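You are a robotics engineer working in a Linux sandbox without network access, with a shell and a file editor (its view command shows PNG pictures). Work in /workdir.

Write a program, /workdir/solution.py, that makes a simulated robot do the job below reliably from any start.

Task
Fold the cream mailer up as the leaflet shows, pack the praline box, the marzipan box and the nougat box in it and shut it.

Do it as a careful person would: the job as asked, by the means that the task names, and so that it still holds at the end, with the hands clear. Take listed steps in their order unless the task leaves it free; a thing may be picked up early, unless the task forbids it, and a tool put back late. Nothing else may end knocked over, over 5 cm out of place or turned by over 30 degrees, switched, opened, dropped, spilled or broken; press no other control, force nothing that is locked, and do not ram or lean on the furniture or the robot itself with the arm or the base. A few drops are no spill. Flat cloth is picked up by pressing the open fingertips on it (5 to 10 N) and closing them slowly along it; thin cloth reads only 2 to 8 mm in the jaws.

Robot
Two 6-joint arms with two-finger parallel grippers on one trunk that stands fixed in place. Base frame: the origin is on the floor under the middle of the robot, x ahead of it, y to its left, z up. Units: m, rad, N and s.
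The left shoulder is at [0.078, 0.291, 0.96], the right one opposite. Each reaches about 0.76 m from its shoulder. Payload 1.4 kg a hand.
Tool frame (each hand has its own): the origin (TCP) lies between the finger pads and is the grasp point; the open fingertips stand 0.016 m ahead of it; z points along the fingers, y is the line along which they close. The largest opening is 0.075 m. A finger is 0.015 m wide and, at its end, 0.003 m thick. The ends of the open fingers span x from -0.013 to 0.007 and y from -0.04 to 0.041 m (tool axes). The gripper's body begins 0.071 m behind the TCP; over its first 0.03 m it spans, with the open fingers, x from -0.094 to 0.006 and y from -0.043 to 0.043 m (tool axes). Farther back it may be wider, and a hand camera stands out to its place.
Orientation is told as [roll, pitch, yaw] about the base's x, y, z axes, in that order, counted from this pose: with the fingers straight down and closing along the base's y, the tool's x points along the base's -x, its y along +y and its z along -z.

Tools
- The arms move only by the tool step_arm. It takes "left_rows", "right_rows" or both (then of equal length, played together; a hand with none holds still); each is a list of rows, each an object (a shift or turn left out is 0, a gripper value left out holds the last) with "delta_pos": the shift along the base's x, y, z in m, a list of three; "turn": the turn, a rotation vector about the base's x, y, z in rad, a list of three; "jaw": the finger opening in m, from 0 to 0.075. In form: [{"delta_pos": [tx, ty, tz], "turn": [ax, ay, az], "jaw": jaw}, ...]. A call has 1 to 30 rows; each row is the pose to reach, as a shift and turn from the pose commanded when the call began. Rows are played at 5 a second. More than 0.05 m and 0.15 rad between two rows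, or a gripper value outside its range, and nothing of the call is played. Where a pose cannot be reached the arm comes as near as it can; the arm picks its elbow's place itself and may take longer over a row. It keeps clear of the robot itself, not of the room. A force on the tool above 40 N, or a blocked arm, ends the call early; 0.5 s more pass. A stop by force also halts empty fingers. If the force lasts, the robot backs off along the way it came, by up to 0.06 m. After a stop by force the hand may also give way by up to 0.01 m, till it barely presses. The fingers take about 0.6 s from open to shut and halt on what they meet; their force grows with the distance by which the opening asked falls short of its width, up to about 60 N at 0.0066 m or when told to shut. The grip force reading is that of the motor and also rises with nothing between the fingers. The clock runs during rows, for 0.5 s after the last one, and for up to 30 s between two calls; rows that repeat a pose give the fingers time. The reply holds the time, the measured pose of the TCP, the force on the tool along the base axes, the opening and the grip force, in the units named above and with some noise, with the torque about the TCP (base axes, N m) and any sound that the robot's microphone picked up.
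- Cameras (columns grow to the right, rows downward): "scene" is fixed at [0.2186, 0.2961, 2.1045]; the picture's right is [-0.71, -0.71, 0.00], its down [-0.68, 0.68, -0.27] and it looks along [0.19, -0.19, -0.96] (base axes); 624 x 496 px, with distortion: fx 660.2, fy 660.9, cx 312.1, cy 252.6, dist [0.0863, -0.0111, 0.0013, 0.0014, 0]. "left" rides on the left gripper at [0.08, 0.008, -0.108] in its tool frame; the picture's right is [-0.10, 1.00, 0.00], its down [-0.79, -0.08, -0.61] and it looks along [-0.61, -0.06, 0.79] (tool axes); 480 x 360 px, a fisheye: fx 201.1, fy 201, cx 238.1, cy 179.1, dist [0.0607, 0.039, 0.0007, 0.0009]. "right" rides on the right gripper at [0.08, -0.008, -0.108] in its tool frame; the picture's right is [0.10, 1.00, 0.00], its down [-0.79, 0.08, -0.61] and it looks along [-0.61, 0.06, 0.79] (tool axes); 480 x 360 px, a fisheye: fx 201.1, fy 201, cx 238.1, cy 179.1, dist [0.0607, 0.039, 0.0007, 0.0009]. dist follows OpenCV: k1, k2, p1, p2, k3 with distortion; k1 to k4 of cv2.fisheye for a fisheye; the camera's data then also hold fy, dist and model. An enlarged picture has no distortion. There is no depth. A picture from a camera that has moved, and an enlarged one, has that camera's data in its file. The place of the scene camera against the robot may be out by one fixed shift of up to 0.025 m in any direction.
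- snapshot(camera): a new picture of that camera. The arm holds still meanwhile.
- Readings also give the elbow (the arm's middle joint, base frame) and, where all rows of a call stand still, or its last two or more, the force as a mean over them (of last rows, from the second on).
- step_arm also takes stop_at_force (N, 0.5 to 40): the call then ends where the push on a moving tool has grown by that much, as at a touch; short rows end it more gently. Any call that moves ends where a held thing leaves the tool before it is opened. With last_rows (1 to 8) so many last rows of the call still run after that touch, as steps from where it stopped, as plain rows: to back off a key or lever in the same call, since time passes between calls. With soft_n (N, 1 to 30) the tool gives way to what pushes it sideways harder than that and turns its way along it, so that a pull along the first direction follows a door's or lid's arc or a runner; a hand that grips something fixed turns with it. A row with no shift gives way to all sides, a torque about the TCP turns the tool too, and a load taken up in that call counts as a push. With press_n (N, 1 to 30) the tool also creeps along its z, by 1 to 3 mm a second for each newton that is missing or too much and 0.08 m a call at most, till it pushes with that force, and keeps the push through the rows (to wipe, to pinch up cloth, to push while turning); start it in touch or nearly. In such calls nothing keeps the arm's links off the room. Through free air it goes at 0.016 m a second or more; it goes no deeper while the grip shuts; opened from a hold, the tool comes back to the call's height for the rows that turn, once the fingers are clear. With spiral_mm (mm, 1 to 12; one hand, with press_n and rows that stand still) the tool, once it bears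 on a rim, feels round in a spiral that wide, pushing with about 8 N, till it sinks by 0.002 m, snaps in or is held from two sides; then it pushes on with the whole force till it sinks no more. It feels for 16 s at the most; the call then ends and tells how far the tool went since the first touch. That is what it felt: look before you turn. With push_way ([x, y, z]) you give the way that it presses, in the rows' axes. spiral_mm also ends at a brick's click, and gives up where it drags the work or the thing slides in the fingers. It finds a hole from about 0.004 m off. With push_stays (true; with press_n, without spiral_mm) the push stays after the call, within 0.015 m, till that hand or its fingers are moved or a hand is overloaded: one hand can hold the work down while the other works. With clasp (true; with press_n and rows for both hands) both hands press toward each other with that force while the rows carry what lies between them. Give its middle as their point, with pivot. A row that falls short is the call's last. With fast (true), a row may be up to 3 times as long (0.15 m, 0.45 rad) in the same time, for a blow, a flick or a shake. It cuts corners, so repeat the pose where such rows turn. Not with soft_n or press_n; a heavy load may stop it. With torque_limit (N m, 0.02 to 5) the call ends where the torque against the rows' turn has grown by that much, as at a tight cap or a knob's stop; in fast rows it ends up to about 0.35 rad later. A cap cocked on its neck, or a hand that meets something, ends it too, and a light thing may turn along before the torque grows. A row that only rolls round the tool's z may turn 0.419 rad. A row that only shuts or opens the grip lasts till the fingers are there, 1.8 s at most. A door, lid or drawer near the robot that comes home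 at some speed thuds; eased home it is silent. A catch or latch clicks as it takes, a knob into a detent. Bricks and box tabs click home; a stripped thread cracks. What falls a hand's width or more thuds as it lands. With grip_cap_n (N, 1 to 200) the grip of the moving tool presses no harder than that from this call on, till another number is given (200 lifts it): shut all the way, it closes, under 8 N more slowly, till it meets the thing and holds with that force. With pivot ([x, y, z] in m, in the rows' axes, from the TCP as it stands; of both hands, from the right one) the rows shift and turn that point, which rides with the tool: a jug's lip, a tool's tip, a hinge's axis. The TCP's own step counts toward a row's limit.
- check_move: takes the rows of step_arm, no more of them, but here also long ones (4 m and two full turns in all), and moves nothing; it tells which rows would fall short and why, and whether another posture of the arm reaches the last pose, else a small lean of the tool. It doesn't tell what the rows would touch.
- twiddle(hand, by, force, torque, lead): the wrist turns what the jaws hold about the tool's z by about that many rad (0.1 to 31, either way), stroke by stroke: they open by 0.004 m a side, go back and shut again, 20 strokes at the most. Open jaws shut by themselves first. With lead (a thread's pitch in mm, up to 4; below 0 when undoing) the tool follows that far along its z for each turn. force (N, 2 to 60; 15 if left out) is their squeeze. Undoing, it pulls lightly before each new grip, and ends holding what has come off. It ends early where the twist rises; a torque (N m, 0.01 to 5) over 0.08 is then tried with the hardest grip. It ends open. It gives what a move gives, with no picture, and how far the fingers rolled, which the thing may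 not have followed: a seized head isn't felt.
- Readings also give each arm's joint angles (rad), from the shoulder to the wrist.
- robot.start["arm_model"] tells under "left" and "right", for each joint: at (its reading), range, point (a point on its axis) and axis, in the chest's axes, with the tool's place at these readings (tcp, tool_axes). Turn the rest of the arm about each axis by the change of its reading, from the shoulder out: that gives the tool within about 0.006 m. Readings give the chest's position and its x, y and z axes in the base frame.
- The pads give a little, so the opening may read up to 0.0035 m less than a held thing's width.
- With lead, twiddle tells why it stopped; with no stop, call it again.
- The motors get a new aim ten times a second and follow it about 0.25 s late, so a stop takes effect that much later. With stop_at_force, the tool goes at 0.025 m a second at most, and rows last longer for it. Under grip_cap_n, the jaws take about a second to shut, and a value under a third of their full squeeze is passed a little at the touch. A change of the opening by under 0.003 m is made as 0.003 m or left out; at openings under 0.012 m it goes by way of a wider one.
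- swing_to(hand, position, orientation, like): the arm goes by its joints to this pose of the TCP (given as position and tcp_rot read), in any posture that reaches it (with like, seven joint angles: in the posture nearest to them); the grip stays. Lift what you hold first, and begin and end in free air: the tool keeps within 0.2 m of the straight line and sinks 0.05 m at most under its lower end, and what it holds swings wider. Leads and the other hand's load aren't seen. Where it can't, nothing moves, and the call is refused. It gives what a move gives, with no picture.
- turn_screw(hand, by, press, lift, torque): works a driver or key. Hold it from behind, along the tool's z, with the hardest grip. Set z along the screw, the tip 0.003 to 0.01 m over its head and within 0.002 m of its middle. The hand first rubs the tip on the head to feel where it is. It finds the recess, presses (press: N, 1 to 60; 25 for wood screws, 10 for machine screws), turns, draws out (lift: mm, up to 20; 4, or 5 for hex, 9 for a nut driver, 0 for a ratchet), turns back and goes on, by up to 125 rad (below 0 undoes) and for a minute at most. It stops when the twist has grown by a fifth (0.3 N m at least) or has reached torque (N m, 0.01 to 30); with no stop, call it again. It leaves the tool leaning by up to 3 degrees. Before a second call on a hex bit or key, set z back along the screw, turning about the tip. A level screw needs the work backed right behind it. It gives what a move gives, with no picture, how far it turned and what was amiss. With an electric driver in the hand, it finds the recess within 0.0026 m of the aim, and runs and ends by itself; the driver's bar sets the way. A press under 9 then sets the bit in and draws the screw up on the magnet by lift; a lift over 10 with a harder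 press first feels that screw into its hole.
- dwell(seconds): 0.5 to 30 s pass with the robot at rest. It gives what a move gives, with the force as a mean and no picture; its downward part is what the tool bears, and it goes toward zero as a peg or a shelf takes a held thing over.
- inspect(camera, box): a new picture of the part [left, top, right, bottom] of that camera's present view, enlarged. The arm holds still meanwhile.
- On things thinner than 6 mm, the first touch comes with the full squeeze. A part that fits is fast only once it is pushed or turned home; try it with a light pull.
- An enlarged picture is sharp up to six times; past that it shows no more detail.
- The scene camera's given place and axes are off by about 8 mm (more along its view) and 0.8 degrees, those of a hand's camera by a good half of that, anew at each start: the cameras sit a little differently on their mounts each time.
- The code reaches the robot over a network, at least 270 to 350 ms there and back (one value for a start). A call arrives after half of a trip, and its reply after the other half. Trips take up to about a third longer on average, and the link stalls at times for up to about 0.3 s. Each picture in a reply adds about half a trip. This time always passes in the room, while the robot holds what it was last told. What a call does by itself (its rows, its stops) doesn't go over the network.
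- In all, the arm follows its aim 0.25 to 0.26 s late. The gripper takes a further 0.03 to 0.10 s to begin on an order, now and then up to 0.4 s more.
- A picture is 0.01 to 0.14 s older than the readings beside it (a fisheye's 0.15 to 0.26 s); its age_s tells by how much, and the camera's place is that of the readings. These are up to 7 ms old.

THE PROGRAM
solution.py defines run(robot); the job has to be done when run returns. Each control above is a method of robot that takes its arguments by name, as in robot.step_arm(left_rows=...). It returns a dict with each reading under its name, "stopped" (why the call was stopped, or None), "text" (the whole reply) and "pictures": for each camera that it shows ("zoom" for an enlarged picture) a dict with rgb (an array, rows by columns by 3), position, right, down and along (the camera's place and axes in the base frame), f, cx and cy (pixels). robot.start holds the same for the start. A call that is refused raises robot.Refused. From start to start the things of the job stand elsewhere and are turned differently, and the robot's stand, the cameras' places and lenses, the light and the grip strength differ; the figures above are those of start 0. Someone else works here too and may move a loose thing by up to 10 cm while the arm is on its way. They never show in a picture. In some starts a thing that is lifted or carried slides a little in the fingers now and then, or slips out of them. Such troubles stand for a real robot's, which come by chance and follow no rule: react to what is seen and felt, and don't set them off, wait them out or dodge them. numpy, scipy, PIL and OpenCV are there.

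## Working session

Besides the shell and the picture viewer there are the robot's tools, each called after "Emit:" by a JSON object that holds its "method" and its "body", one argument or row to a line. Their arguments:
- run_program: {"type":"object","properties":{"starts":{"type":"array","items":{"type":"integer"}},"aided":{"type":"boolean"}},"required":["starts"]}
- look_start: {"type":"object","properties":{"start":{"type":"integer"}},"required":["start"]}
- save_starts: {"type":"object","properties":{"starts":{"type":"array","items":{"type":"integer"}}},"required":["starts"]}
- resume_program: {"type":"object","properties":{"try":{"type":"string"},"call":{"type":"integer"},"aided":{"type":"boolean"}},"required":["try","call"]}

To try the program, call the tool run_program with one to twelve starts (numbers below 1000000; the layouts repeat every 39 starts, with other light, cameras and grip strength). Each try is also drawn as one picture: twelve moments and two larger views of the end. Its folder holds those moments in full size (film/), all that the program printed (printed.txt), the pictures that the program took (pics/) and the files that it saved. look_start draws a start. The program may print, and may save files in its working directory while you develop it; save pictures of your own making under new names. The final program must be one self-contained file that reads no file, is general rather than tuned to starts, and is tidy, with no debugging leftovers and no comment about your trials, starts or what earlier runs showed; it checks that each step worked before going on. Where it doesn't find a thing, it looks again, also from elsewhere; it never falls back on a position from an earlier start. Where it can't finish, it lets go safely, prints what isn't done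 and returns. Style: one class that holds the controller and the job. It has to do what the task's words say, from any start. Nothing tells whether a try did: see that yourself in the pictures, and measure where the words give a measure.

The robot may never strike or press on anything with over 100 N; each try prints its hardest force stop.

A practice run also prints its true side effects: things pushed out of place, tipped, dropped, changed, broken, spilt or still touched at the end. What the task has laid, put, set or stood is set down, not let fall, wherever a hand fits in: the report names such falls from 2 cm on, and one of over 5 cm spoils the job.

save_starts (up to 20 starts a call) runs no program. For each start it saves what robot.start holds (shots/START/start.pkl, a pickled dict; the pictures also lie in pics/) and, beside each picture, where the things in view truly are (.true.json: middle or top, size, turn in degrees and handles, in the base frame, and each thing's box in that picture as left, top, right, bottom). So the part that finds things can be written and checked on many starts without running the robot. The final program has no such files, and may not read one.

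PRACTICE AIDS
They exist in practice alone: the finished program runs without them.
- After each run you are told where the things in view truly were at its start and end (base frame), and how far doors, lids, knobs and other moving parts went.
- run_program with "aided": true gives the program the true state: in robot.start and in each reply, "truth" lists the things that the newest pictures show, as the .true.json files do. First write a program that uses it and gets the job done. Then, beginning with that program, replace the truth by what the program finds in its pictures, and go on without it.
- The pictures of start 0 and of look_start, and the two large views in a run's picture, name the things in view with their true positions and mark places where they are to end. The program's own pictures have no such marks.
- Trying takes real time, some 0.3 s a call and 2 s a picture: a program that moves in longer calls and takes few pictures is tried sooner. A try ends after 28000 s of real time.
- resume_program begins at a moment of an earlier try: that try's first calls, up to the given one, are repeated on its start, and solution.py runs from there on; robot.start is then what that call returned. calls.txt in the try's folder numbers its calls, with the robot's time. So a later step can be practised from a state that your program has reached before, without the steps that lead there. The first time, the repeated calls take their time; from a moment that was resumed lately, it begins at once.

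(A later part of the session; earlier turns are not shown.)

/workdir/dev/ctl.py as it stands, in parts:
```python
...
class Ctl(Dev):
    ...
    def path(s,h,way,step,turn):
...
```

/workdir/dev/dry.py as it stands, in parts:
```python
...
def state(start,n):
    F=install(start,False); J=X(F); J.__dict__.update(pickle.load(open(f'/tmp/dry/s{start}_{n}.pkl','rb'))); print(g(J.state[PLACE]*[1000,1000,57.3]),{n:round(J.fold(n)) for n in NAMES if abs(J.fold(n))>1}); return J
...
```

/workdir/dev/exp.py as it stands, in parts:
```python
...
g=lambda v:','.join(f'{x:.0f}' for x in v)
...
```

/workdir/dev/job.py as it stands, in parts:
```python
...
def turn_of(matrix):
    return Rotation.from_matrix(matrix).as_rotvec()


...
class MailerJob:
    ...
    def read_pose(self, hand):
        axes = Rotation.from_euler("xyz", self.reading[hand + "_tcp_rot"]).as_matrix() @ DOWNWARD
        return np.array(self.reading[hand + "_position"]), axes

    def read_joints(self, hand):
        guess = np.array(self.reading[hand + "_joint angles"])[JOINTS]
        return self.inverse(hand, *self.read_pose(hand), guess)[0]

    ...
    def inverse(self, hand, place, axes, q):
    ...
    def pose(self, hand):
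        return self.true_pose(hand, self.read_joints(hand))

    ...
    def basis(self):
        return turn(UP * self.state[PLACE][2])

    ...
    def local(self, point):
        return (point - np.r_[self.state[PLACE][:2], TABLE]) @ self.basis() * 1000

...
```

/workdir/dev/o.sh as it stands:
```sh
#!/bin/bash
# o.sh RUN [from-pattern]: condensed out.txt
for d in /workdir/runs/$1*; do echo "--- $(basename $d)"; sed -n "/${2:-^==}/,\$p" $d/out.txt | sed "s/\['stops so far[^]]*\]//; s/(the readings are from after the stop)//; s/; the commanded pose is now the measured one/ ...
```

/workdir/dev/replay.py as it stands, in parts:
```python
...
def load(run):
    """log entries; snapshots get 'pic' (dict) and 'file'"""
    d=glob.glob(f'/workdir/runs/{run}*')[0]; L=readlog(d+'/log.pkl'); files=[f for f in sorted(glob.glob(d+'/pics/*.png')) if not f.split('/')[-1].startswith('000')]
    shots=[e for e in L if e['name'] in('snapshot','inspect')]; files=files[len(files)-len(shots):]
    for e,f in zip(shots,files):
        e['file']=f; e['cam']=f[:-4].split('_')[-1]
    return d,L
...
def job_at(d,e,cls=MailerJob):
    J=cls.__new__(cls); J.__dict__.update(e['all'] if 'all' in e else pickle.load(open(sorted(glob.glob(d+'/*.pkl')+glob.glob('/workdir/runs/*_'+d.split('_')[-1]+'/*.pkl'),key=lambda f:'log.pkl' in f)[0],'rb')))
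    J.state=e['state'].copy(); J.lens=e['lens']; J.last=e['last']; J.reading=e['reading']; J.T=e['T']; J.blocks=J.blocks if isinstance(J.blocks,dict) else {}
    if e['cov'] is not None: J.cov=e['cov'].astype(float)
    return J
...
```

Emit:
{"method": "run_program", "body": {
  "starts": [0,12,5,7,23,28],
  "aided": true
}}

```text
start 0: the program ran to its end; ended at 336 s after 113 calls; force stops 0; side effects: none; picture: runs/063_start0/film.png
truly, at the start (base frame, m): cream mailer middle [0.488, 0.235, 0.721], turned -97.0 degrees; praline box middle [0.468, -0.24, 0.739], turned 34.0 degrees; cream mailer inside top [0.492, 0.234, 0.723], turned -97.0 degrees; marzipan box middle [0.532, -0.196, 0.738], turned 34.0 degrees; nougat box middle [0.597, -0.153, 0.738], turned 34.0 degrees; cream mailer right front ear middle [0.391, 0.138, 0.721], turned to -0.0 degrees (shut 90.0, open 0.0); cream mailer front wall middle [0.404, 0.246, 0.721], turned to 0.0 degrees (shut 90.0, open 0.0); cream mailer right outer wall middle [0.473, 0.116, 0.721], turned to -0.0 degrees (shut 90.0, open 0.0); cream mailer right wall top middle [0.468, 0.081, 0.721], turned to 0.0 degrees (shut 90.0, open 0.0); cream mailer right inner wall middle [0.464, 0.047, 0.721], turned to 0.0 degrees (shut 90.0, open 0.0); cream mailer left front ear middle [0.419, 0.353, 0.721], turned to -0.0 degrees (shut 90.0, open 0.0); cream mailer right back ear middle [0.558, 0.116, 0.721], turned to 0.0 degrees (shut 90.0, open 0.0); cream mailer left outer wall middle [0.504, 0.354, 0.721], turned to -0.0 degrees (shut 90.0, open 0.0); cream mailer back wall middle [0.573, 0.224, 0.721], turned to -0.0 degrees (shut 90.0, open 0.0); cream mailer left wall top middle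 [0.508, 0.388, 0.721], turned to 0.0 degrees (shut 90.0, open 0.0); treats board middle [0.532, -0.196, 0.725], turned 34.0 degrees
truly, at the end (base frame, m): cream mailer middle [0.366, 0.203, 0.722], turned -112.0 degrees; praline box middle [0.468, -0.24, 0.739], turned 34.0 degrees; cream mailer inside top [0.37, 0.202, 0.723], turned -112.0 degrees; marzipan box middle [0.532, -0.196, 0.738], turned 34.0 degrees; nougat box middle [0.597, -0.153, 0.738], turned 34.0 degrees; cream mailer left front ear middle [0.328, 0.336, 0.722], turned to 0.0 degrees (shut 90.0, open 0.0); cream mailer left outer wall middle [0.411, 0.315, 0.722], turned to 0.0 degrees (shut 90.0, open 0.0); cream mailer left wall top middle [0.424, 0.347, 0.722], turned to 0.1 degrees (shut 90.0, open 0.0); cream mailer right wall top middle [0.308, 0.06, 0.722], turned to 0.1 degrees (shut 90.0, open 0.0); cream mailer right inner wall middle [0.296, 0.028, 0.722], turned to 0.3 degrees (shut 90.0, open 0.0); cream mailer right back ear middle [0.404, 0.071, 0.722], turned to 0.0 degrees (shut 90.0, open 0.0); cream mailer left inner wall middle [0.436, 0.379, 0.722], turned to -0.0 degrees (shut 90.0, open 0.0); cream mailer right outer wall middle [0.321, 0.092, 0.722], turned to -0.0 degrees (shut 90.0, open 0.0); cream mailer right lid wing middle [0.486, 0.047, 0.722], turned to 0.6 degrees (shut 90.0, open 0.0); cream mailer front wall middle [0.287, 0.235, 0.722], turned to 0.0 degrees (shut 90.0, open 0.0); cream mailer left back ear middle [0.485, 0.273, 0.722], turned to 0.1 degrees (shut 90.0, open 0.0)
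truly, parts that move: cream mailer right front ear turns from 90 (shut) to 0 (open) degrees: -0 at the start, -0 to -0 on the way, 0 at the end; cream mailer front wall turns from 90 (shut) to 0 (open) degrees: 0 at the start, 0 to 0 on the way, 0 at the end; cream mailer right outer wall turns from 90 (shut) to 0 (open) degrees: -0 at the start, -0 to -0 on the way, -0 at the end; cream mailer right wall top turns from 90 (shut) to 0 (open) degrees: 0 at the start, -0.3 to 0.1 on the way, 0.1 at the end; cream mailer right inner wall turns from 90 (shut) to 0 (open) degrees: 0 at the start, 0 to 0.3 on the way, 0.3 at the end; cream mailer left front ear turns from 90 (shut) to 0 (open) degrees: -0 at the start, -0 to -0 on the way, 0 at the end; cream mailer right back ear turns from 90 (shut) to 0 (open) degrees: 0 at the start, 0 to 0 on the way, 0 at the end; cream mailer left outer wall turns from 90 (shut) to 0 (open) degrees: -0 at the start, -0 to -0 on the way, 0 at the end

start 12: the program ran to its end; ended at 894 s after 269 calls; force stops 0; side effects: parcel front is still touched; picture: runs/063_start12/film.png
truly, at the start (base frame, m): cream mailer middle [0.421, 0.167, 0.721], turned -84.0 degrees; praline box middle [0.623, -0.085, 0.739], turned -102.0 degrees; cream mailer inside top [0.425, 0.168, 0.723], turned -84.0 degrees; marzipan box middle [0.607, -0.161, 0.738], turned -102.0 degrees; nougat box middle [0.59, -0.237, 0.738], turned -102.0 degrees; cream mailer front wall middle [0.336, 0.158, 0.721], turned to 0.0 degrees (shut 90.0, open 0.0); cream mailer right front ear middle [0.348, 0.05, 0.721], turned to -0.0 degrees (shut 90.0, open 0.0); cream mailer right outer wall middle [0.433, 0.048, 0.721], turned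 to -0.0 degrees (shut 90.0, open 0.0); cream mailer left front ear middle [0.326, 0.267, 0.721], turned to -0.0 degrees (shut 90.0, open 0.0); cream mailer right wall top middle [0.437, 0.013, 0.721], turned to 0.0 degrees (shut 90.0, open 0.0); cream mailer right inner wall middle [0.441, -0.021, 0.721], turned to 0.0 degrees (shut 90.0, open 0.0); cream mailer left outer wall middle [0.408, 0.287, 0.721], turned to -0.0 degrees (shut 90.0, open 0.0); cream mailer back wall middle [0.506, 0.176, 0.721], turned to -0.0 degrees (shut 90.0, open 0.0); cream mailer right back ear middle [0.516, 0.068, 0.721], turned to 0.0 degrees (shut 90.0, open 0.0); cream mailer left wall top middle [0.405, 0.321, 0.721], turned to 0.0 degrees (shut 90.0, open 0.0); cream mailer left back ear middle [0.493, 0.284, 0.721], turned to 0.0 degrees (shut 90.0, open 0.0)
truly, at the end (base frame, m): cream mailer middle [0.44, 0.148, 0.721], turned -88.0 degrees; praline box middle [0.623, -0.085, 0.739], turned -102.0 degrees; cream mailer inside top [0.444, 0.148, 0.723], turned -88.0 degrees; marzipan box middle [0.607, -0.161, 0.738], turned -102.0 degrees; nougat box middle [0.59, -0.237, 0.738], turned -102.0 degrees; cream mailer front wall middle [0.385, 0.146, 0.753], turned to 88.5 degrees (shut 90.0, open 0.0); cream mailer left front ear middle [0.382, 0.255, 0.752], turned to 1.3 degrees (shut 90.0, open 0.0); cream mailer left outer wall middle [0.436, 0.268, 0.722], turned to 0.6 degrees (shut 90.0, open 0.0); cream mailer back wall middle [0.497, 0.15, 0.753], turned to 84.9 degrees (shut 90.0, open 0.0); cream mailer right front ear middle [0.412, 0.062, 0.752], turned to 89.2 degrees (shut 90.0, open 0.0); cream mailer left back ear middle [0.5, 0.257, 0.751], turned to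 -16.1 degrees (shut 90.0, open 0.0); cream mailer left wall top middle [0.435, 0.303, 0.722], turned to 1.2 degrees (shut 90.0, open 0.0); cream mailer right inner wall middle [0.443, 0.052, 0.784], turned to 66.5 degrees (shut 90.0, open 0.0); cream mailer lid middle [0.523, 0.15, 0.831], turned to -21.6 degrees (shut 90.0, open 0.0); cream mailer right back ear middle [0.476, 0.062, 0.754], turned to 86.4 degrees (shut 90.0, open 0.0); cream mailer left lid wing middle [0.52, 0.25, 0.831], turned to -1.0 degrees (shut 90.0, open 0.0)
truly, parts that move: cream mailer front wall turns from 90 (shut) to 0 (open) degrees: 0 at the start, 0 to 109.5 on the way, 88.5 at the end; cream mailer right front ear turns from 90 (shut) to 0 (open) degrees: -0 at the start, -0 to 160.5 on the way, 89.2 at the end; cream mailer right outer wall turns from 90 (shut) to 0 (open) degrees: -0 at the start, -2.9 to 90.4 on the way, 51.8 at the end; cream mailer left front ear turns from 90 (shut) to 0 (open) degrees: -0 at the start, -0 to 2 on the way, 1.3 at the end; cream mailer right wall top turns from 90 (shut) to 0 (open) degrees: 0 at the start, 0 to 90.5 on the way, 49.3 at the end; cream mailer right inner wall turns from 90 (shut) to 0 (open) degrees: 0 at the start, 0 to 112.2 on the way, 66.5 at the end; cream mailer left outer wall turns from 90 (shut) to 0 (open) degrees: -0 at the start, -0 to 4.5 on the way, 0.6 at the end; cream mailer back wall turns from 90 (shut) to 0 (open) degrees: -0 at the start, -0 to 148 on the way, 84.9 at the end

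start 5: the program ran to its end; ended at 1284 s after 416 calls; force stops 0; side effects: none; picture: runs/063_start5/film.png
truly, at the start (base frame, m): cream mailer middle [0.335, 0.194, 0.721], turned 140.0 degrees; praline box middle [0.362, -0.311, 0.739], turned 115.0 degrees; cream mailer inside top [0.333, 0.191, 0.723], turned 140.0 degrees; marzipan box middle [0.329, -0.24, 0.738], turned 115.0 degrees; nougat box middle [0.297, -0.169, 0.738], turned 115.0 degrees; treats board middle [0.329, -0.24, 0.725], turned 115.0 degrees; cream mailer back wall middle [0.28, 0.128, 0.721], turned to -0.0 degrees (shut 90.0, open 0.0); cream mailer left back ear middle [0.364, 0.059, 0.721], turned to 0.0 degrees (shut 90.0, open 0.0); cream mailer lid middle [0.226, 0.064, 0.721], turned to -0.0 degrees (shut 90.0, open 0.0); cream mailer left outer wall middle [0.427, 0.116, 0.721], turned to -0.0 degrees (shut 90.0, open 0.0); cream mailer left lid wing middle [0.303, -0.001, 0.721], turned to 0.0 degrees (shut 90.0, open 0.0); cream mailer left wall top middle [0.454, 0.094, 0.721], turned to 0.0 degrees (shut 90.0, open 0.0); cream mailer right back ear middle [0.198, 0.199, 0.721], turned to 0.0 degrees (shut 90.0, open 0.0); cream mailer front wall middle [0.39, 0.259, 0.721], turned to 0.0 degrees (shut 90.0, open 0.0); cream mailer right lid wing middle [0.149, 0.129, 0.721], turned to -0.0 degrees (shut 90.0, open 0.0); cream mailer left inner wall middle [0.48, 0.072, 0.721], turned to 0.0 degrees (shut 90.0, open 0.0)
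truly, at the end (base frame, m): cream mailer middle [0.416, 0.104, 0.721], turned -88.0 degrees; praline box middle [0.413, 0.142, 0.732], turned 96.0 degrees; cream mailer inside top [0.42, 0.104, 0.723], turned -88.0 degrees; marzipan box middle [0.329, -0.24, 0.738], turned 115.0 degrees; nougat box middle [0.297, -0.169, 0.738], turned 115.0 degrees; cream mailer left lid wing middle [0.483, 0.206, 0.834], turned to -4.1 degrees (shut 90.0, open 0.0); cream mailer right lid wing middle [0.488, 0.006, 0.835], turned to 0.2 degrees (shut 90.0, open 0.0); cream mailer right wall top middle [0.418, 0.019, 0.785], turned to 80.5 degrees (shut 90.0, open 0.0); cream mailer left wall top middle [0.413, 0.189, 0.785], turned to 86.7 degrees (shut 90.0, open 0.0); cream mailer tuck flap middle [0.509, 0.106, 0.911], turned to -1.2 degrees (shut 90.0, open 0.0); cream mailer lid middle [0.485, 0.106, 0.835], turned to -17.0 degrees (shut 90.0, open 0.0); cream mailer left outer wall middle [0.413, 0.192, 0.753], turned to 89.6 degrees (shut 90.0, open 0.0); cream mailer right outer wall middle [0.418, 0.015, 0.753], turned to 89.6 degrees (shut 90.0, open 0.0); cream mailer right inner wall middle [0.418, 0.022, 0.755], turned to 98.8 degrees (shut 90.0, open 0.0); cream mailer left inner wall middle [0.413, 0.185, 0.754], turned to 92.7 degrees (shut 90.0, open 0.0); cream mailer front wall middle [0.361, 0.102, 0.753], turned to 89.2 degrees (shut 90.0, open 0.0)
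truly, parts that move: cream mailer back wall turns from 90 (shut) to 0 (open) degrees: -0 at the start, -0 to 159.3 on the way, 90.1 at the end; cream mailer left back ear turns from 90 (shut) to 0 (open) degrees: 0 at the start, -41.5 to 160.9 on the way, 89.5 at the end; cream mailer lid turns from 90 (shut) to 0 (open) degrees: -0 at the start, -57.7 to 9.1 on the way, -17 at the end; cream mailer left outer wall turns from 90 (shut) to 0 (open) degrees: -0 at the start, -0 to 90.4 on the way, 89.6 at the end; cream mailer left lid wing turns from 90 (shut) to 0 (open) degrees: 0 at the start, -4.3 to 0.1 on the way, -4.1 at the end; cream mailer left wall top turns from 90 (shut) to 0 (open) degrees: 0 at the start, -0.1 to 98.2 on the way, 86.7 at the end; cream mailer right back ear turns from 90 (shut) to 0 (open) degrees: 0 at the start, -72.6 to 160.8 on the way, 89.5 at the end; cream mailer front wall turns from 90 (shut) to 0 (open) degrees: 0 at the start, 0 to 111.7 on the way, 89.2 at the end

start 7: the program ran to its end; ended at 1091 s after 335 calls; force stops 0; side effects: parcel front is still touched; picture: runs/063_start7/film.png
truly, at the start (base frame, m): cream mailer middle [0.475, 0.051, 0.721], turned 22.0 degrees; praline box middle [0.534, -0.207, 0.739], turned -146.0 degrees; cream mailer inside top [0.473, 0.055, 0.723], turned 22.0 degrees; marzipan box middle [0.469, -0.25, 0.738], turned -146.0 degrees; nougat box middle [0.404, -0.293, 0.738], turned -146.0 degrees; treats board middle [0.469, -0.25, 0.725], turned -146.0 degrees; cream mailer left front ear middle [0.406, -0.068, 0.721], turned to -0.0 degrees (shut 90.0, open 0.0); cream mailer left back ear middle [0.342, 0.088, 0.721], turned to 0.0 degrees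 (shut 90.0, open 0.0); cream mailer left inner wall middle [0.3, -0.021, 0.721], turned to -0.0 degrees (shut 90.0, open 0.0); cream mailer left wall top middle [0.331, -0.008, 0.721], turned to -0.0 degrees (shut 90.0, open 0.0); cream mailer left lid wing middle [0.317, 0.17, 0.721], turned to 0.0 degrees (shut 90.0, open 0.0); cream mailer left outer wall middle [0.364, 0.006, 0.721], turned to -0.0 degrees (shut 90.0, open 0.0); cream mailer front wall middle [0.507, -0.027, 0.721], turned to 0.0 degrees (shut 90.0, open 0.0); cream mailer back wall middle [0.442, 0.131, 0.721], turned to -0.0 degrees (shut 90.0, open 0.0); cream mailer lid middle [0.41, 0.208, 0.721], turned to -0.0 degrees (shut 90.0, open 0.0); cream mailer tuck flap middle [0.379, 0.282, 0.721], turned to -0.0 degrees (shut 90.0, open 0.0)
truly, at the end (base frame, m): cream mailer middle [0.393, 0.104, 0.721], turned -90.0 degrees; praline box middle [0.534, -0.207, 0.739], turned -146.0 degrees; cream mailer inside top [0.397, 0.104, 0.723], turned -90.0 degrees; marzipan box middle [0.469, -0.25, 0.738], turned -146.0 degrees; nougat box middle [0.404, -0.293, 0.738], turned -146.0 degrees; cream mailer front wall middle [0.337, 0.104, 0.753], turned to 87.4 degrees (shut 90.0, open 0.0); cream mailer right front ear middle [0.361, 0.018, 0.753], turned to 88.4 degrees (shut 90.0, open 0.0); cream mailer right inner wall middle [0.392, 0.007, 0.785], turned to 64.0 degrees (shut 90.0, open 0.0); cream mailer right outer wall middle [0.392, -0.004, 0.746], turned to 51.1 degrees (shut 90.0, open 0.0); cream mailer right back ear middle [0.426, 0.018, 0.754], turned to 89.1 degrees (shut 90.0, open 0.0); cream mailer right wall top middle [0.392, -0.023, 0.774], turned to 51.2 degrees (shut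 90.0, open 0.0); cream mailer back wall middle [0.45, 0.104, 0.753], turned to 83.3 degrees (shut 90.0, open 0.0); cream mailer left front ear middle [0.361, 0.191, 0.753], turned to 84.5 degrees (shut 90.0, open 0.0); cream mailer left inner wall middle [0.393, 0.205, 0.792], turned to 73.3 degrees (shut 90.0, open 0.0); cream mailer left back ear middle [0.427, 0.192, 0.754], turned to 81.8 degrees (shut 90.0, open 0.0); cream mailer left outer wall middle [0.393, 0.212, 0.746], turned to 51.6 degrees (shut 90.0, open 0.0)
truly, parts that move: cream mailer left front ear turns from 90 (shut) to 0 (open) degrees: -0 at the start, -0 to 156.3 on the way, 84.5 at the end; cream mailer left back ear turns from 90 (shut) to 0 (open) degrees: 0 at the start, -71.3 to 151 on the way, 81.8 at the end; cream mailer left inner wall turns from 90 (shut) to 0 (open) degrees: -0 at the start, -0 to 127.6 on the way, 73.3 at the end; cream mailer left wall top turns from 90 (shut) to 0 (open) degrees: -0 at the start, -5.5 to 58.7 on the way, 28.4 at the end; cream mailer left lid wing turns from 90 (shut) to 0 (open) degrees: 0 at the start, -1.2 to 0.1 on the way, -1.1 at the end; cream mailer left outer wall turns from 90 (shut) to 0 (open) degrees: -0 at the start, -0 to 90.5 on the way, 51.6 at the end; cream mailer front wall turns from 90 (shut) to 0 (open) degrees: 0 at the start, 0 to 111.6 on the way, 87.4 at the end; cream mailer back wall turns from 90 (shut) to 0 (open) degrees: -0 at the start, -0 to 158.9 on the way, 83.3 at the end

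start 23: the program ran to its end; ended at 1171 s after 415 calls; force stops 0; side effects: none; picture: runs/063_start23/film.png
truly, at the start (base frame, m): cream mailer middle [0.426, 0.114, 0.721], turned -80.0 degrees; praline box middle [0.375, -0.204, 0.739], turned -20.0 degrees; cream mailer inside top [0.43, 0.114, 0.723], turned -80.0 degrees; marzipan box middle [0.448, -0.231, 0.738], turned -20.0 degrees; nougat box middle [0.521, -0.258, 0.738], turned -20.0 degrees; cream mailer front wall middle [0.342, 0.099, 0.721], turned to 0.0 degrees (shut 90.0, open 0.0); cream mailer left front ear middle [0.325, 0.207, 0.721], turned to -0.0 degrees (shut 90.0, open 0.0); treats board middle [0.448, -0.231, 0.725], turned -20.0 degrees; cream mailer right front ear middle [0.361, -0.008, 0.721], turned to -0.0 degrees (shut 90.0, open 0.0); cream mailer left outer wall middle [0.406, 0.232, 0.721], turned to -0.0 degrees (shut 90.0, open 0.0); cream mailer right inner wall middle [0.458, -0.073, 0.721], turned to 0.0 degrees (shut 90.0, open 0.0); cream mailer right outer wall middle [0.446, -0.005, 0.721], turned to -0.0 degrees (shut 90.0, open 0.0); cream mailer left wall top middle [0.401, 0.266, 0.721], turned to 0.0 degrees (shut 90.0, open 0.0); cream mailer right wall top middle [0.452, -0.039, 0.721], turned to 0.0 degrees (shut 90.0, open 0.0); cream mailer back wall middle [0.511, 0.128, 0.721], turned to -0.0 degrees (shut 90.0, open 0.0); cream mailer left inner wall middle [0.395, 0.3, 0.721], turned to 0.0 degrees (shut 90.0, open 0.0)
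truly, at the end (base frame, m): cream mailer middle [0.397, 0.133, 0.721], turned -87.0 degrees; praline box middle [0.41, 0.181, 0.732], turned -87.0 degrees; cream mailer inside top [0.401, 0.133, 0.723], turned -87.0 degrees; marzipan box middle [0.448, -0.231, 0.738], turned -20.0 degrees; nougat box middle [0.521, -0.258, 0.738], turned -20.0 degrees; cream mailer left lid wing middle [0.473, 0.237, 0.83], turned to -0.9 degrees (shut 90.0, open 0.0); cream mailer right lid wing middle [0.481, 0.037, 0.831], turned to 4.4 degrees (shut 90.0, open 0.0); cream mailer right wall top middle [0.401, 0.048, 0.785], turned to 82.6 degrees (shut 90.0, open 0.0); cream mailer left wall top middle [0.393, 0.218, 0.785], turned to 82.4 degrees (shut 90.0, open 0.0); cream mailer tuck flap middle [0.517, 0.138, 0.9], turned to 0.1 degrees (shut 90.0, open 0.0); cream mailer right outer wall middle [0.401, 0.044, 0.753], turned to 89.6 degrees (shut 90.0, open 0.0); cream mailer left outer wall middle [0.393, 0.221, 0.753], turned to 89.6 degrees (shut 90.0, open 0.0); cream mailer right inner wall middle [0.401, 0.051, 0.754], turned to 96.7 degrees (shut 90.0, open 0.0); cream mailer left inner wall middle [0.393, 0.214, 0.754], turned to 96.9 degrees (shut 90.0, open 0.0); cream mailer lid middle [0.477, 0.137, 0.83], turned to -28.8 degrees (shut 90.0, open 0.0); cream mailer front wall middle [0.343, 0.13, 0.753], turned to 89.2 degrees (shut 90.0, open 0.0)
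truly, parts that move: cream mailer front wall turns from 90 (shut) to 0 (open) degrees: 0 at the start, 0 to 116.6 on the way, 89.2 at the end; cream mailer left front ear turns from 90 (shut) to 0 (open) degrees: -0 at the start, -0 to 149.9 on the way, 89.5 at the end; cream mailer right front ear turns from 90 (shut) to 0 (open) degrees: -0 at the start, -0 to 151.8 on the way, 89.5 at the end; cream mailer left outer wall turns from 90 (shut) to 0 (open) degrees: -0 at the start, -0 to 90.4 on the way, 89.6 at the end; cream mailer right inner wall turns from 90 (shut) to 0 (open) degrees: 0 at the start, 0 to 108.7 on the way, 96.7 at the end; cream mailer right outer wall turns from 90 (shut) to 0 (open) degrees: -0 at the start, -0 to 90.4 on the way, 89.6 at the end; cream mailer left wall top turns from 90 (shut) to 0 (open) degrees: 0 at the start, -0.2 to 98.2 on the way, 82.4 at the end; cream mailer right wall top turns from 90 (shut) to 0 (open) degrees: 0 at the start, 0 to 98.3 on the way, 82.6 at the end

start 28: the program ran to its end; ended at 118 s after 60 calls; force stops 0; side effects: none; picture: runs/063_start28/film.png
truly, at the start (base frame, m): cream mailer middle [0.397, 0.241, 0.721], turned -155.0 degrees; praline box middle [0.45, -0.134, 0.739], turned -177.0 degrees; cream mailer inside top [0.399, 0.237, 0.723], turned -155.0 degrees; marzipan box middle [0.372, -0.138, 0.738], turned -177.0 degrees; nougat box middle [0.294, -0.142, 0.738], turned -177.0 degrees; cream mailer right back ear middle [0.334, 0.119, 0.721], turned to 0.0 degrees (shut 90.0, open 0.0); cream mailer right outer wall middle [0.288, 0.19, 0.721], turned to -0.0 degrees (shut 90.0, open 0.0); cream mailer back wall middle [0.433, 0.163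, 0.721], turned to -0.0 degrees (shut 90.0, open 0.0); cream mailer right wall top middle [0.257, 0.175, 0.721], turned to 0.0 degrees (shut 90.0, open 0.0); treats board middle [0.372, -0.138, 0.725], turned -177.0 degrees; cream mailer right inner wall middle [0.226, 0.161, 0.721], turned to 0.0 degrees (shut 90.0, open 0.0); cream mailer right front ear middle [0.263, 0.271, 0.721], turned to -0.0 degrees (shut 90.0, open 0.0); cream mailer right lid wing middle [0.378, 0.045, 0.721], turned to 0.0 degrees (shut 90.0, open 0.0); cream mailer front wall middle [0.361, 0.318, 0.721], turned to 0.0 degrees (shut 90.0, open 0.0); cream mailer lid middle [0.469, 0.087, 0.721], turned to -0.0 degrees (shut 90.0, open 0.0); cream mailer left back ear middle [0.531, 0.21, 0.721], turned to 0.0 degrees (shut 90.0, open 0.0)
truly, at the end (base frame, m): cream mailer middle [0.397, 0.241, 0.721], turned -155.0 degrees; praline box middle [0.45, -0.134, 0.739], turned -177.0 degrees; cream mailer inside top [0.399, 0.237, 0.723], turned -155.0 degrees; marzipan box middle [0.372, -0.138, 0.738], turned -177.0 degrees; nougat box middle [0.294, -0.142, 0.738], turned -177.0 degrees; cream mailer right lid wing middle [0.378, 0.045, 0.721], turned to 0.0 degrees (shut 90.0, open 0.0); cream mailer front wall middle [0.361, 0.318, 0.721], turned to 0.0 degrees (shut 90.0, open 0.0); cream mailer right back ear middle [0.334, 0.119, 0.721], turned to 0.0 degrees (shut 90.0, open 0.0); cream mailer left front ear middle [0.46, 0.363, 0.721], turned to -0.0 degrees (shut 90.0, open 0.0); cream mailer lid middle [0.469, 0.087, 0.721], turned to -0.0 degrees (shut 90.0, open 0.0); cream mailer tuck flap middle [0.503, 0.015, 0.721], turned to -0.0 degrees (shut 90.0, open 0.0); cream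 mailer right front ear middle [0.263, 0.271, 0.721], turned to -0.0 degrees (shut 90.0, open 0.0); cream mailer back wall middle [0.433, 0.163, 0.721], turned to -0.0 degrees (shut 90.0, open 0.0); cream mailer left outer wall middle [0.506, 0.291, 0.721], turned to -0.0 degrees (shut 90.0, open 0.0); treats board middle [0.372, -0.138, 0.725], turned -177.0 degrees; cream mailer right outer wall middle [0.288, 0.19, 0.721], turned to -0.0 degrees (shut 90.0, open 0.0)
truly, parts that move: cream mailer right back ear turns from 90 (shut) to 0 (open) degrees: 0 at the start, 0 to 0 on the way, 0 at the end; cream mailer right outer wall turns from 90 (shut) to 0 (open) degrees: -0 at the start, -0 to -0 on the way, -0 at the end; cream mailer back wall turns from 90 (shut) to 0 (open) degrees: -0 at the start, -0 to -0 on the way, -0 at the end; cream mailer right wall top turns from 90 (shut) to 0 (open) degrees: 0 at the start, 0 to 0 on the way, 0 at the end; cream mailer right inner wall turns from 90 (shut) to 0 (open) degrees: 0 at the start, 0 to 0 on the way, 0 at the end; cream mailer right front ear turns from 90 (shut) to 0 (open) degrees: -0 at the start, -0 to -0 on the way, -0 at the end; cream mailer right lid wing turns from 90 (shut) to 0 (open) degrees: 0 at the start, 0 to 0 on the way, 0 at the end; cream mailer front wall turns from 90 (shut) to 0 (open) degrees: 0 at the start, 0 to 0 on the way, 0 at the end
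```

```bash
cd /workdir; for d in runs/063*; do echo "--- $d"; grep "^==\|Setback\|LEFT\|Error\|click" $d/out.txt | sed "s/\['stops so far[^]]*\]//; s/peak.*heard/heard/; s/|.*//" | cut -c1-150 | awk '{printf "%s; ", $0} END{print ""}' | sed 's/== //g'; done
```

```text
--- runs/063_start0
#41 95s raising the wing; Setback in raising the wing: stopped in row 4 (right hand): the arm was blocked (hand on something outside); the commanded pose is now the measured on; #77 221s raising the wing; Setback in raising the wing: stopped in row 4 (right hand): the arm was blocked (hand on something outside); the commanded pose is now the measured on; #95 278s raising the wing; Setback in raising the wing: stopped in row 4 (right hand): the arm was blocked (hand on something outside); the commanded pose is now the measured on; LEFT raising the wing 334.6; 
--- runs/063_start12
#41 91s raising the wing; #80 229s raising the back wall; #108 369s raising the front wall; #128 434s holding the front wall for the right side; #150 526s turning the right front ear in; #161 561s turning the right back ear in; #178 605s turning the right back ear in; #192 643s turning the right back ear in; #205 680s rolling the right side up; #225 750s rolling the right side up; #249 826s rolling the right side up; LEFT rolling the right side up 893.2; 
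--- runs/063_start23
#41 86s raising the wing; #73 188s raising the back wall; #101 326s raising the front wall; Setback in raising the front wall: stopped in row 17 (right hand): the arm was blocked (hand on something outside); the commanded pose is now the meas; #111 353s raising the front wall; Setback in raising the front wall: stopped in row 17 (right hand): the arm was blocked (hand on something outside); the commanded pose is now the meas; #129 404s raising the front wall; #147 465s holding the front wall for the right side; #157 498s turning the right front ear in; #173 538s turning the right front ear in; #185 570s turning the right back ear in; #201 613s rolling the right side up; Setback in rolling the right side up: the right hand cannot roll its side up.; #221 661s holding the front wall for the right side; #231 691s rolling the right side up; #245 736s pressing the right side home; #251 heard: click, click', 'stops so far: 2'] ; #259 772s holding the front wall for the left side; #269 798s turning the left front ear in; #283 836s turning the left back ear in; #301 885s turning the left back ear in; #319 930s turning the left back ear in; #337 977s rolling the left side up; #349 heard: click, click', 'stops so far: 2'] ; #352 1024s pressing the left side home; #366 1060s packing the praline box; pra 0.60/0.33 mar 0.91/0.40 nou 0.61/0.81 pra 0.37/0.30 mar 0.96/0.83 nou 0.91/0.82 pra 0.49/0.27 mar 0.98/0.81 nou 0.90/0.83 pra 0.20/0.20 mar 0.88/0; #407 1156s packing the praline box; Setback in packing the praline box: the hands find no place where they can work on the mailer.; #411 1163s packing the praline box; Setback in packing the praline box: the hands find no place where they can work on the mailer.; LEFT packing the praline box 1169.8; 
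--- runs/063_start28
#48 103s raising the wing; Setback in raising the wing: the hands find no place where they can work on the mailer.; #52 108s raising the wing; Setback in raising the wing: the hands find no place where they can work on the mailer.; #56 112s raising the wing; Setback in raising the wing: the hands find no place where they can work on the mailer.; LEFT raising the wing 116.4; 
--- runs/063_start5
#54 114s raising the wing; #105 295s raising the back wall; #134 435s creasing the front wall; #162 547s creasing the front wall; #180 608s raising the front wall; #198 668s holding the front wall for the right side; #208 708s turning the right front ear in; #218 740s turning the right back ear in; #233 783s turning the right back ear in; #245 819s rolling the right side up; #265 888s pressing the right side home; #271 heard: click, click'] ; #279 923s holding the front wall for the left side; #287 946s turning the left front ear in; #299 981s turning the left back ear in; #314 1024s rolling the left side up; #326 1068s pressing the left side home; #329 heard: click, click'] ; #337 1100s packing the praline box; #376 1195s packing the praline box; pra 0.30/0.32 Setback in packing the praline box: the praline box is not where it was.; #397 1238s packing the praline box; pra 0.39/0.22 mar 0.64/0.80 nou 0.36/0.27 pra 0.33/0.18 mar 0.35/0.83 nou 0.13/0.64 pra 0.33/0.14 mar 0.96/0.82 nou 0.79/0.50 pra 0.20/0.11 mar 0.08/0; LEFT packing the praline box 1282.7; 
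--- runs/063_start7
#41 86s raising the wing; #99 303s raising the back wall; #128 443s raising the front wall; Setback in raising the front wall: stopped in row 17 (right hand): the arm was blocked (hand on something outside); the commanded pose is now the meas; #138 470s raising the front wall; #155 529s holding the front wall for the right side; #164 567s turning the right front ear in; #180 608s turning the right back ear in; #198 653s rolling the right side up; #224 729s rolling the right side up; #238 776s pressing the right side home; #267 853s holding the front wall for the left side; #276 877s turning the left front ear in; #286 910s turning the left back ear in; #300 955s rolling the left side up; #311 998s rolling the left side up; #323 1046s rolling the left side up; LEFT rolling the left side up 1090.6; 
```

```bash
cd /workdir
dev/o.sh 063_start0 "^==" 190 | head -60
```

```text
--- 063_start0
== #41 95s raising the wing
#50 rl fit88 388,201,-110 e-12,-6,-0
#59 rl fit84 365,204,-112 e-11,-6,0
wing [ 17.2 -24.1 95.5] [ 17. -34. 92.5] hold [-50. 181. 4.] 10.00000000000005
#63 r fit75 365,204,-112 e-8,-4,1
Setback in raising the wing: stopped in row 4 (right hand): the arm was blocked (hand on something outside).
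#77 lr fit86 366,204,-112 e-12,-5,0
== #77 221s raising the wing
wing [ 17.2 -24.1 95.5] [ 17. -34. 92.5] hold [-50. 181. 4.] 10.000000000000012
#81 r fit70 366,204,-112 e-8,-2,0
Setback in raising the wing: stopped in row 4 (right hand): the arm was blocked (hand on something outside).
#95 lr fit87 366,204,-112 e-11,-4,0
== #95 278s raising the wing
wing [ 17.2 -24.1 95.5] [ 17. -34. 92.5] hold [-50. 181. 4.] 10.000000000000012
#99 r fit69 366,204,-112 e-8,-3,0
Setback in raising the wing: stopped in row 4 (right hand): the arm was blocked (hand on something outside).
#113 lr fit87 366,203,-112 e-11,-3,0
LEFT raising the wing 334.6
```

```bash
cd /workdir; for s in 12 5 7 23; do dev/o.sh 063_start$s "^wing" 170 | sed '/raising the back wall/q' | sed 's/|.*RLW=/RLW=/'; done
```

```text
--- 063_start12
wing [ 17.2 -24.1 95.5] [ 17. -34. 92.5] hold [-50. 181. 4.] 10.000000000000085
#63 r fit99 363,194,-112 e-4,-1,0
#72 r fit96 363,194,-112 e-4,0,1 RLW19-1
#74 peak 92 210s r=76,183,47 e=-1,2,3 r=1 F=-2.5,0.3,-2.2 w=32 RLW=94
#80 lr fit91 363,194,-112 e-5,2,1 RLW48-3
== #80 229s raising the back wall
--- 063_start5
wing [ 17.2 -24.1 95.5] [ 17.2 -24.1 95.5] hold [-50. 181. 4.] 15.620499351813299
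#85 r fit99 342,203,-117 e1,2,1
#94 r fit89 342,203,-117 e0,2,1 RLW19-0
#99 peak 92 277s r=74,185,52 e=-3,3,7 r=1 F=-1.1,0.0,1.5 w=32 RLW=96
#105 lr fit93 342,203,-117 e1,4,1 RLW49-4
== #105 295s raising the back wall
--- 063_start7
wing [ 17.2 -24.1 95.5] [ 16.8 -43.6 88.4] hold [-50. 181. 4.] 15.620499351813299
#81 r fit95 365,198,-111 e5,1,1
#90 r fit89 365,198,-111 e5,1,1 RLW19-2
#93 peak 92 285s r=78,184,47 e=2,3,2 r=1 F=-2.4,0.2,-2.0 w=32 RLW=90
#99 lr fit89 365,198,-111 e5,2,1 RLW46-3
== #99 303s raising the back wall
--- 063_start23
wing [ 17.2 -24.1 95.5] [ 24. -24. 94.1] hold [-50. 181. 4.] 10.000000000000012
#54 r fit97 350,206,-114 e5,5,1
#63 r fit89 350,206,-114 e7,5,1 RLW20-3
#67 peak 92 170s r=76,185,53 e=-1,3,8 r=1 F=-2.5,0.6,-3.1 w=32 RLW=92
#73 lr fit91 350,206,-114 e5,6,1 RLW47-3
== #73 188s raising the back wall
```

```bash
cd /workdir; cat dev/log.py | head -30; python3 dev/log.py 063_start0 63 72 r 2>&1 | cut -c1-200;  python3 dev/log.py 063_start12 63 71 r 2>&1 | cut -c1-200
```

```text
import sys; sys.path.insert(0,'/workdir/dev')
from replay import *
# usage: log.py run first last [l|r|lr] [q]
d,L=load(sys.argv[1]); a,b=int(sys.argv[2]),int(sys.argv[3]); ims=[]; hands=[h for h in HANDS if h[0] in (sys.argv[4] if len(sys.argv)>4 else 'lr')]
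for e in L:
    if not a<=e['call']<=b: continue
    J=job_at(d,e,X); J.fresh=set(e['T'])
    if e['name']=='step_arm':
        J.reading=dict(J.reading,**e['reply']); o=''
        for h in hands:
            p,R=J.pose(h); q=J.read_joints(h); qs=J.inverse(h,*e['sent'][h],q)[0]; at=e['last'][h]['at']; pd,Rd=J.true_pose(h,e['last'][h]['q'])
            Lv=J.leverage(h,dict(q=q,at=at)); F=np.linalg.lstsq(Lv[:,:3]/np.sqrt(STIFFNESS)[:,None],(qs-q)*np.sqrt(STIFFNESS),rcond=None)[0]@J.basis()
            o+=f" {h[0]}={g(J.local(p+R@at))} e={g((p+R@at-pd-Rd@at)@J.basis()*1000)} F={g(F)} ft={g(-np.array(J.reading[h+'_ft_force'])@J.basis())} w={J.reading[h+'_width']*1000:.0f}"
            if 'q' in sys.argv: o+=f" q={g(q*100)} d={g((qs-q)*1000)}"
        print(e['call'],o,'STOP' if e['reply']['stopped'] else '',J.truth() if 'n' not in sys.argv else '')
    elif e['name']=='snapshot' and e['cam'] in HANDS:
        v=J.make_view(e['cam'],picture(e)); ims.append(overlay(J,v,2,title=str(e['call'])))
    elif e['name']=='inspect': ims.append(np.ascontiguousarray(picture(e)['rgb'])); cv2.putText(ims[-1],str(e['call']),(4,14),0,.5,(255,255,0),1,cv2.LINE_AA)
if ims: sheet(ims,min(3,len(ims)),560)
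64  r=129,177,6 e=-4,-4,6 F=-9,1,-8 ft=-12,2,-5 w=29  365,204,-112 
65  r=137,176,13 e=6,-5,-1 F=-8,0,3 ft=0,-1,-0 w=28 STOP 366,204,-112 
66  r=120,178,16 e=-3,2,1 F=1,-0,0 ft=0,0,-0 w=28  366,204,-112 
67  r=120,178,16 e=-3,2,1 F=1,-0,0 ft=1,-0,-0 w=28  366,204,-112 
68  r=120,178,16 e=-4,2,1 F=1,-0,0 ft=0,-1,1 w=28  366,204,-112 
69  r=120,178,16 e=-4,2,1 F=1,-0,0 ft=-0,-1,0 w=28  366,204,-112 
70  r=118,179,16 e=-5,3,1 F=1,-1,1 ft=-1,-0,-0 w=38  366,204,-112 
71  r=123,170,60 e=-7,4,2 F=3,-2,3 ft=4,-3,1 w=38  366,204,-112 
72  r=124,170,120 e=-6,5,1 F=3,-1,4 ft=1,1,1 w=38  366,204,-112 
64  r=128,178,3 e=-5,-3,3 F=-8,1,-6 ft=-11,3,-6 w=29  363,194,-112 
65  r=126,179,13 e=-5,-2,-1 F=-6,-0,4 ft=-6,-0,1 w=29  363,194,-112 RLW=8
66  r=124,179,23 e=-3,-2,-2 F=-7,-0,3 ft=-11,2,1 w=29  363,194,-112 RLW=19
67  r=120,178,32 e=-3,-3,-1 F=-8,0,-4 ft=-9,2,-3 w=29  363,194,-112 RLW=32
68  r=117,178,36 e=3,-3,-6 F=-7,0,-4 ft=-11,2,-2 w=29  363,194,-112 RLW=37
69  r=112,178,42 e=1,-3,-4 F=-7,0,-5 ft=-10,2,-4 w=29  363,194,-112 RLW=45
70  r=141,179,32 e=0,-2,-3 F=1,-0,3 ft=4,-2,1 w=28  363,194,-112 RLW=19
71  r=141,180,22 e=1,-2,-3 F=-0,0,-2 ft=-2,1,-1 w=28  363,194,-112 RLW=19
```

```bash
cd /workdir; cat > /tmp/b.py <<'EOF'
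import sys; sys.path.insert(0,'/workdir/dev')
from replay import *
for run,calls in (('063_start0',(62,64,65,82,83,100,101)),('063_start12',(62,64,65,66)),('063_start7',(82,83,84)),('063_start23',(55,56,57)),('063_start5',(86,87,88))):
    d,L=load(run); print(run)
    for e in L:
        if e['call'] in calls and e['name']=='step_arm':
            J=job_at(d,e,X); J.reading=dict(J.reading,**e['reply']); h='right'
            q=J.read_joints(h); qs=J.inverse(h,*e['sent'][h],q)[0]; p,R=J.pose(h); at=e['last'][h]['at']; ps,Rs=e['sent'][h]; pr,Rr=J.read_pose(h)
            print(e['call'],'tip',g(J.local(p+R@at)),'cmd-read',g((ps-pr)@J.basis()*1000),f'{np.linalg.norm(ps-pr)*1000:.0f}mm {np.degrees(np.linalg.norm(turn_of(Rs@Rr.T))):.0f}deg','q',g(q*100),'d',g((qs-q)*1000),'ft',g(-np.array(J.reading[h+'_ft_force'])@J.basis()),'STOP' if e['reply']['stopped'] else '')
    print('   lag',g(J.lag['right'].ravel()*1000),'err',g(J.state[ARM['right']][:12]*1000))
EOF
python3 /tmp/b.py
```

```text
063_start0
62 tip 140,180,25 cmd-read 1,-1,-5 5mm 1deg q 62,100,122,59,166,101 d 3,15,-11,11,8,3 ft -5,2,-1 
64 tip 129,177,6 cmd-read -39,-5,1 39mm 8deg q 63,108,114,58,164,101 d 29,34,-30,-120,-48,35 ft -12,2,-5 
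65 tip 137,176,13 cmd-read -65,5,50 82mm 15deg q 63,108,111,66,166,100 d 31,-44,-32,-174,-71,46 ft 0,-1,-0 STOP
82 tip 130,179,6 cmd-read -32,-7,-4 33mm 6deg q 63,109,112,60,165,102 d 30,31,-11,-116,-33,27 ft -12,2,-8 
83 tip 139,178,8 cmd-read -62,4,54 82mm 14deg q 63,109,111,65,166,101 d 33,-57,-34,-145,-54,41 ft 0,0,1 STOP
100 tip 130,178,5 cmd-read -26,-5,-9 28mm 5deg q 63,109,112,61,165,102 d 24,34,-5,-107,-22,21 ft -6,-0,-7 
101 tip 139,176,10 cmd-read -57,7,53 78mm 14deg q 63,108,112,66,167,102 d 25,-56,-34,-136,-50,32 ft -0,-0,-1 STOP
   lag 6,21,18,13,11,5,6,27,15,8,8,12 err -2,20,11,25,-3,-21,0,-0,7,-10,-22,-3
063_start12
62 tip 140,182,25 cmd-read 3,2,-6 6mm 1deg q 60,102,119,63,166,96 d -3,16,-10,7,10,7 ft -3,1,-1 
64 tip 128,178,3 cmd-read -39,-5,4 39mm 8deg q 61,108,116,59,165,97 d 27,23,-19,-125,-55,31 ft -11,3,-6 
65 tip 126,179,13 cmd-read -56,3,47 73mm 13deg q 62,107,114,63,165,97 d 28,-48,-27,-138,-61,36 ft -6,-0,1 
66 tip 124,179,23 cmd-read -53,1,39 66mm 12deg q 62,106,111,66,165,97 d 29,-35,-29,-130,-61,35 ft -11,2,1 
   lag 5,15,11,7,8,8,4,15,9,11,8,5 err 2,5,11,22,13,12,1,-1,-1,5,-12,1
063_start7
82 tip 128,176,3 cmd-read -41,-4,1 42mm 9deg q 63,117,97,75,170,99 d 28,20,-9,-143,-56,34 ft -11,3,-6 
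83 tip 127,177,13 cmd-read -58,5,45 73mm 13deg q 63,116,95,78,171,99 d 27,-47,-27,-144,-64,35 ft -5,-3,2 
84 tip 125,177,20 cmd-read -54,2,36 65mm 12deg q 63,116,92,81,171,99 d 30,-30,-35,-128,-60,38 ft -6,-0,1 
   lag 4,15,7,6,9,10,5,16,8,8,11,9 err -6,10,-1,-35,-59,-24,-1,-5,1,-5,-14,-7
063_start23
55 tip 129,178,3 cmd-read -44,-2,4 44mm 9deg q 64,110,111,71,169,101 d 24,23,-31,-132,-55,33 ft -11,3,-5 
56 tip 128,178,13 cmd-read -58,5,43 72mm 13deg q 64,110,108,75,169,101 d 25,-46,-31,-142,-57,35 ft -7,-0,2 
57 tip 126,178,22 cmd-read -56,2,37 67mm 12deg q 64,109,106,78,169,101 d 27,-31,-41,-132,-57,39 ft -8,-1,0 
   lag 6,13,10,10,11,8,6,14,10,7,11,10 err 3,4,1,-61,-3,34,-6,-2,0,1,-9,3
063_start5
86 tip 129,178,4 cmd-read -45,-0,6 45mm 9deg q 66,101,129,60,170,102 d 22,23,-30,-144,-45,38 ft -11,1,-6 
87 tip 127,179,15 cmd-read -59,6,43 73mm 13deg q 66,99,128,63,171,103 d 20,-39,-45,-138,-50,37 ft -5,-2,2 
88 tip 125,178,23 cmd-read -56,3,39 68mm 13deg q 66,99,124,68,171,103 d 22,-36,-37,-141,-52,35 ft -8,-1,1 
   lag 5,17,10,10,7,11,5,15,16,8,10,9 err 1,16,-0,-45,-10,75,-7,-5,7,-5,-7,1
```

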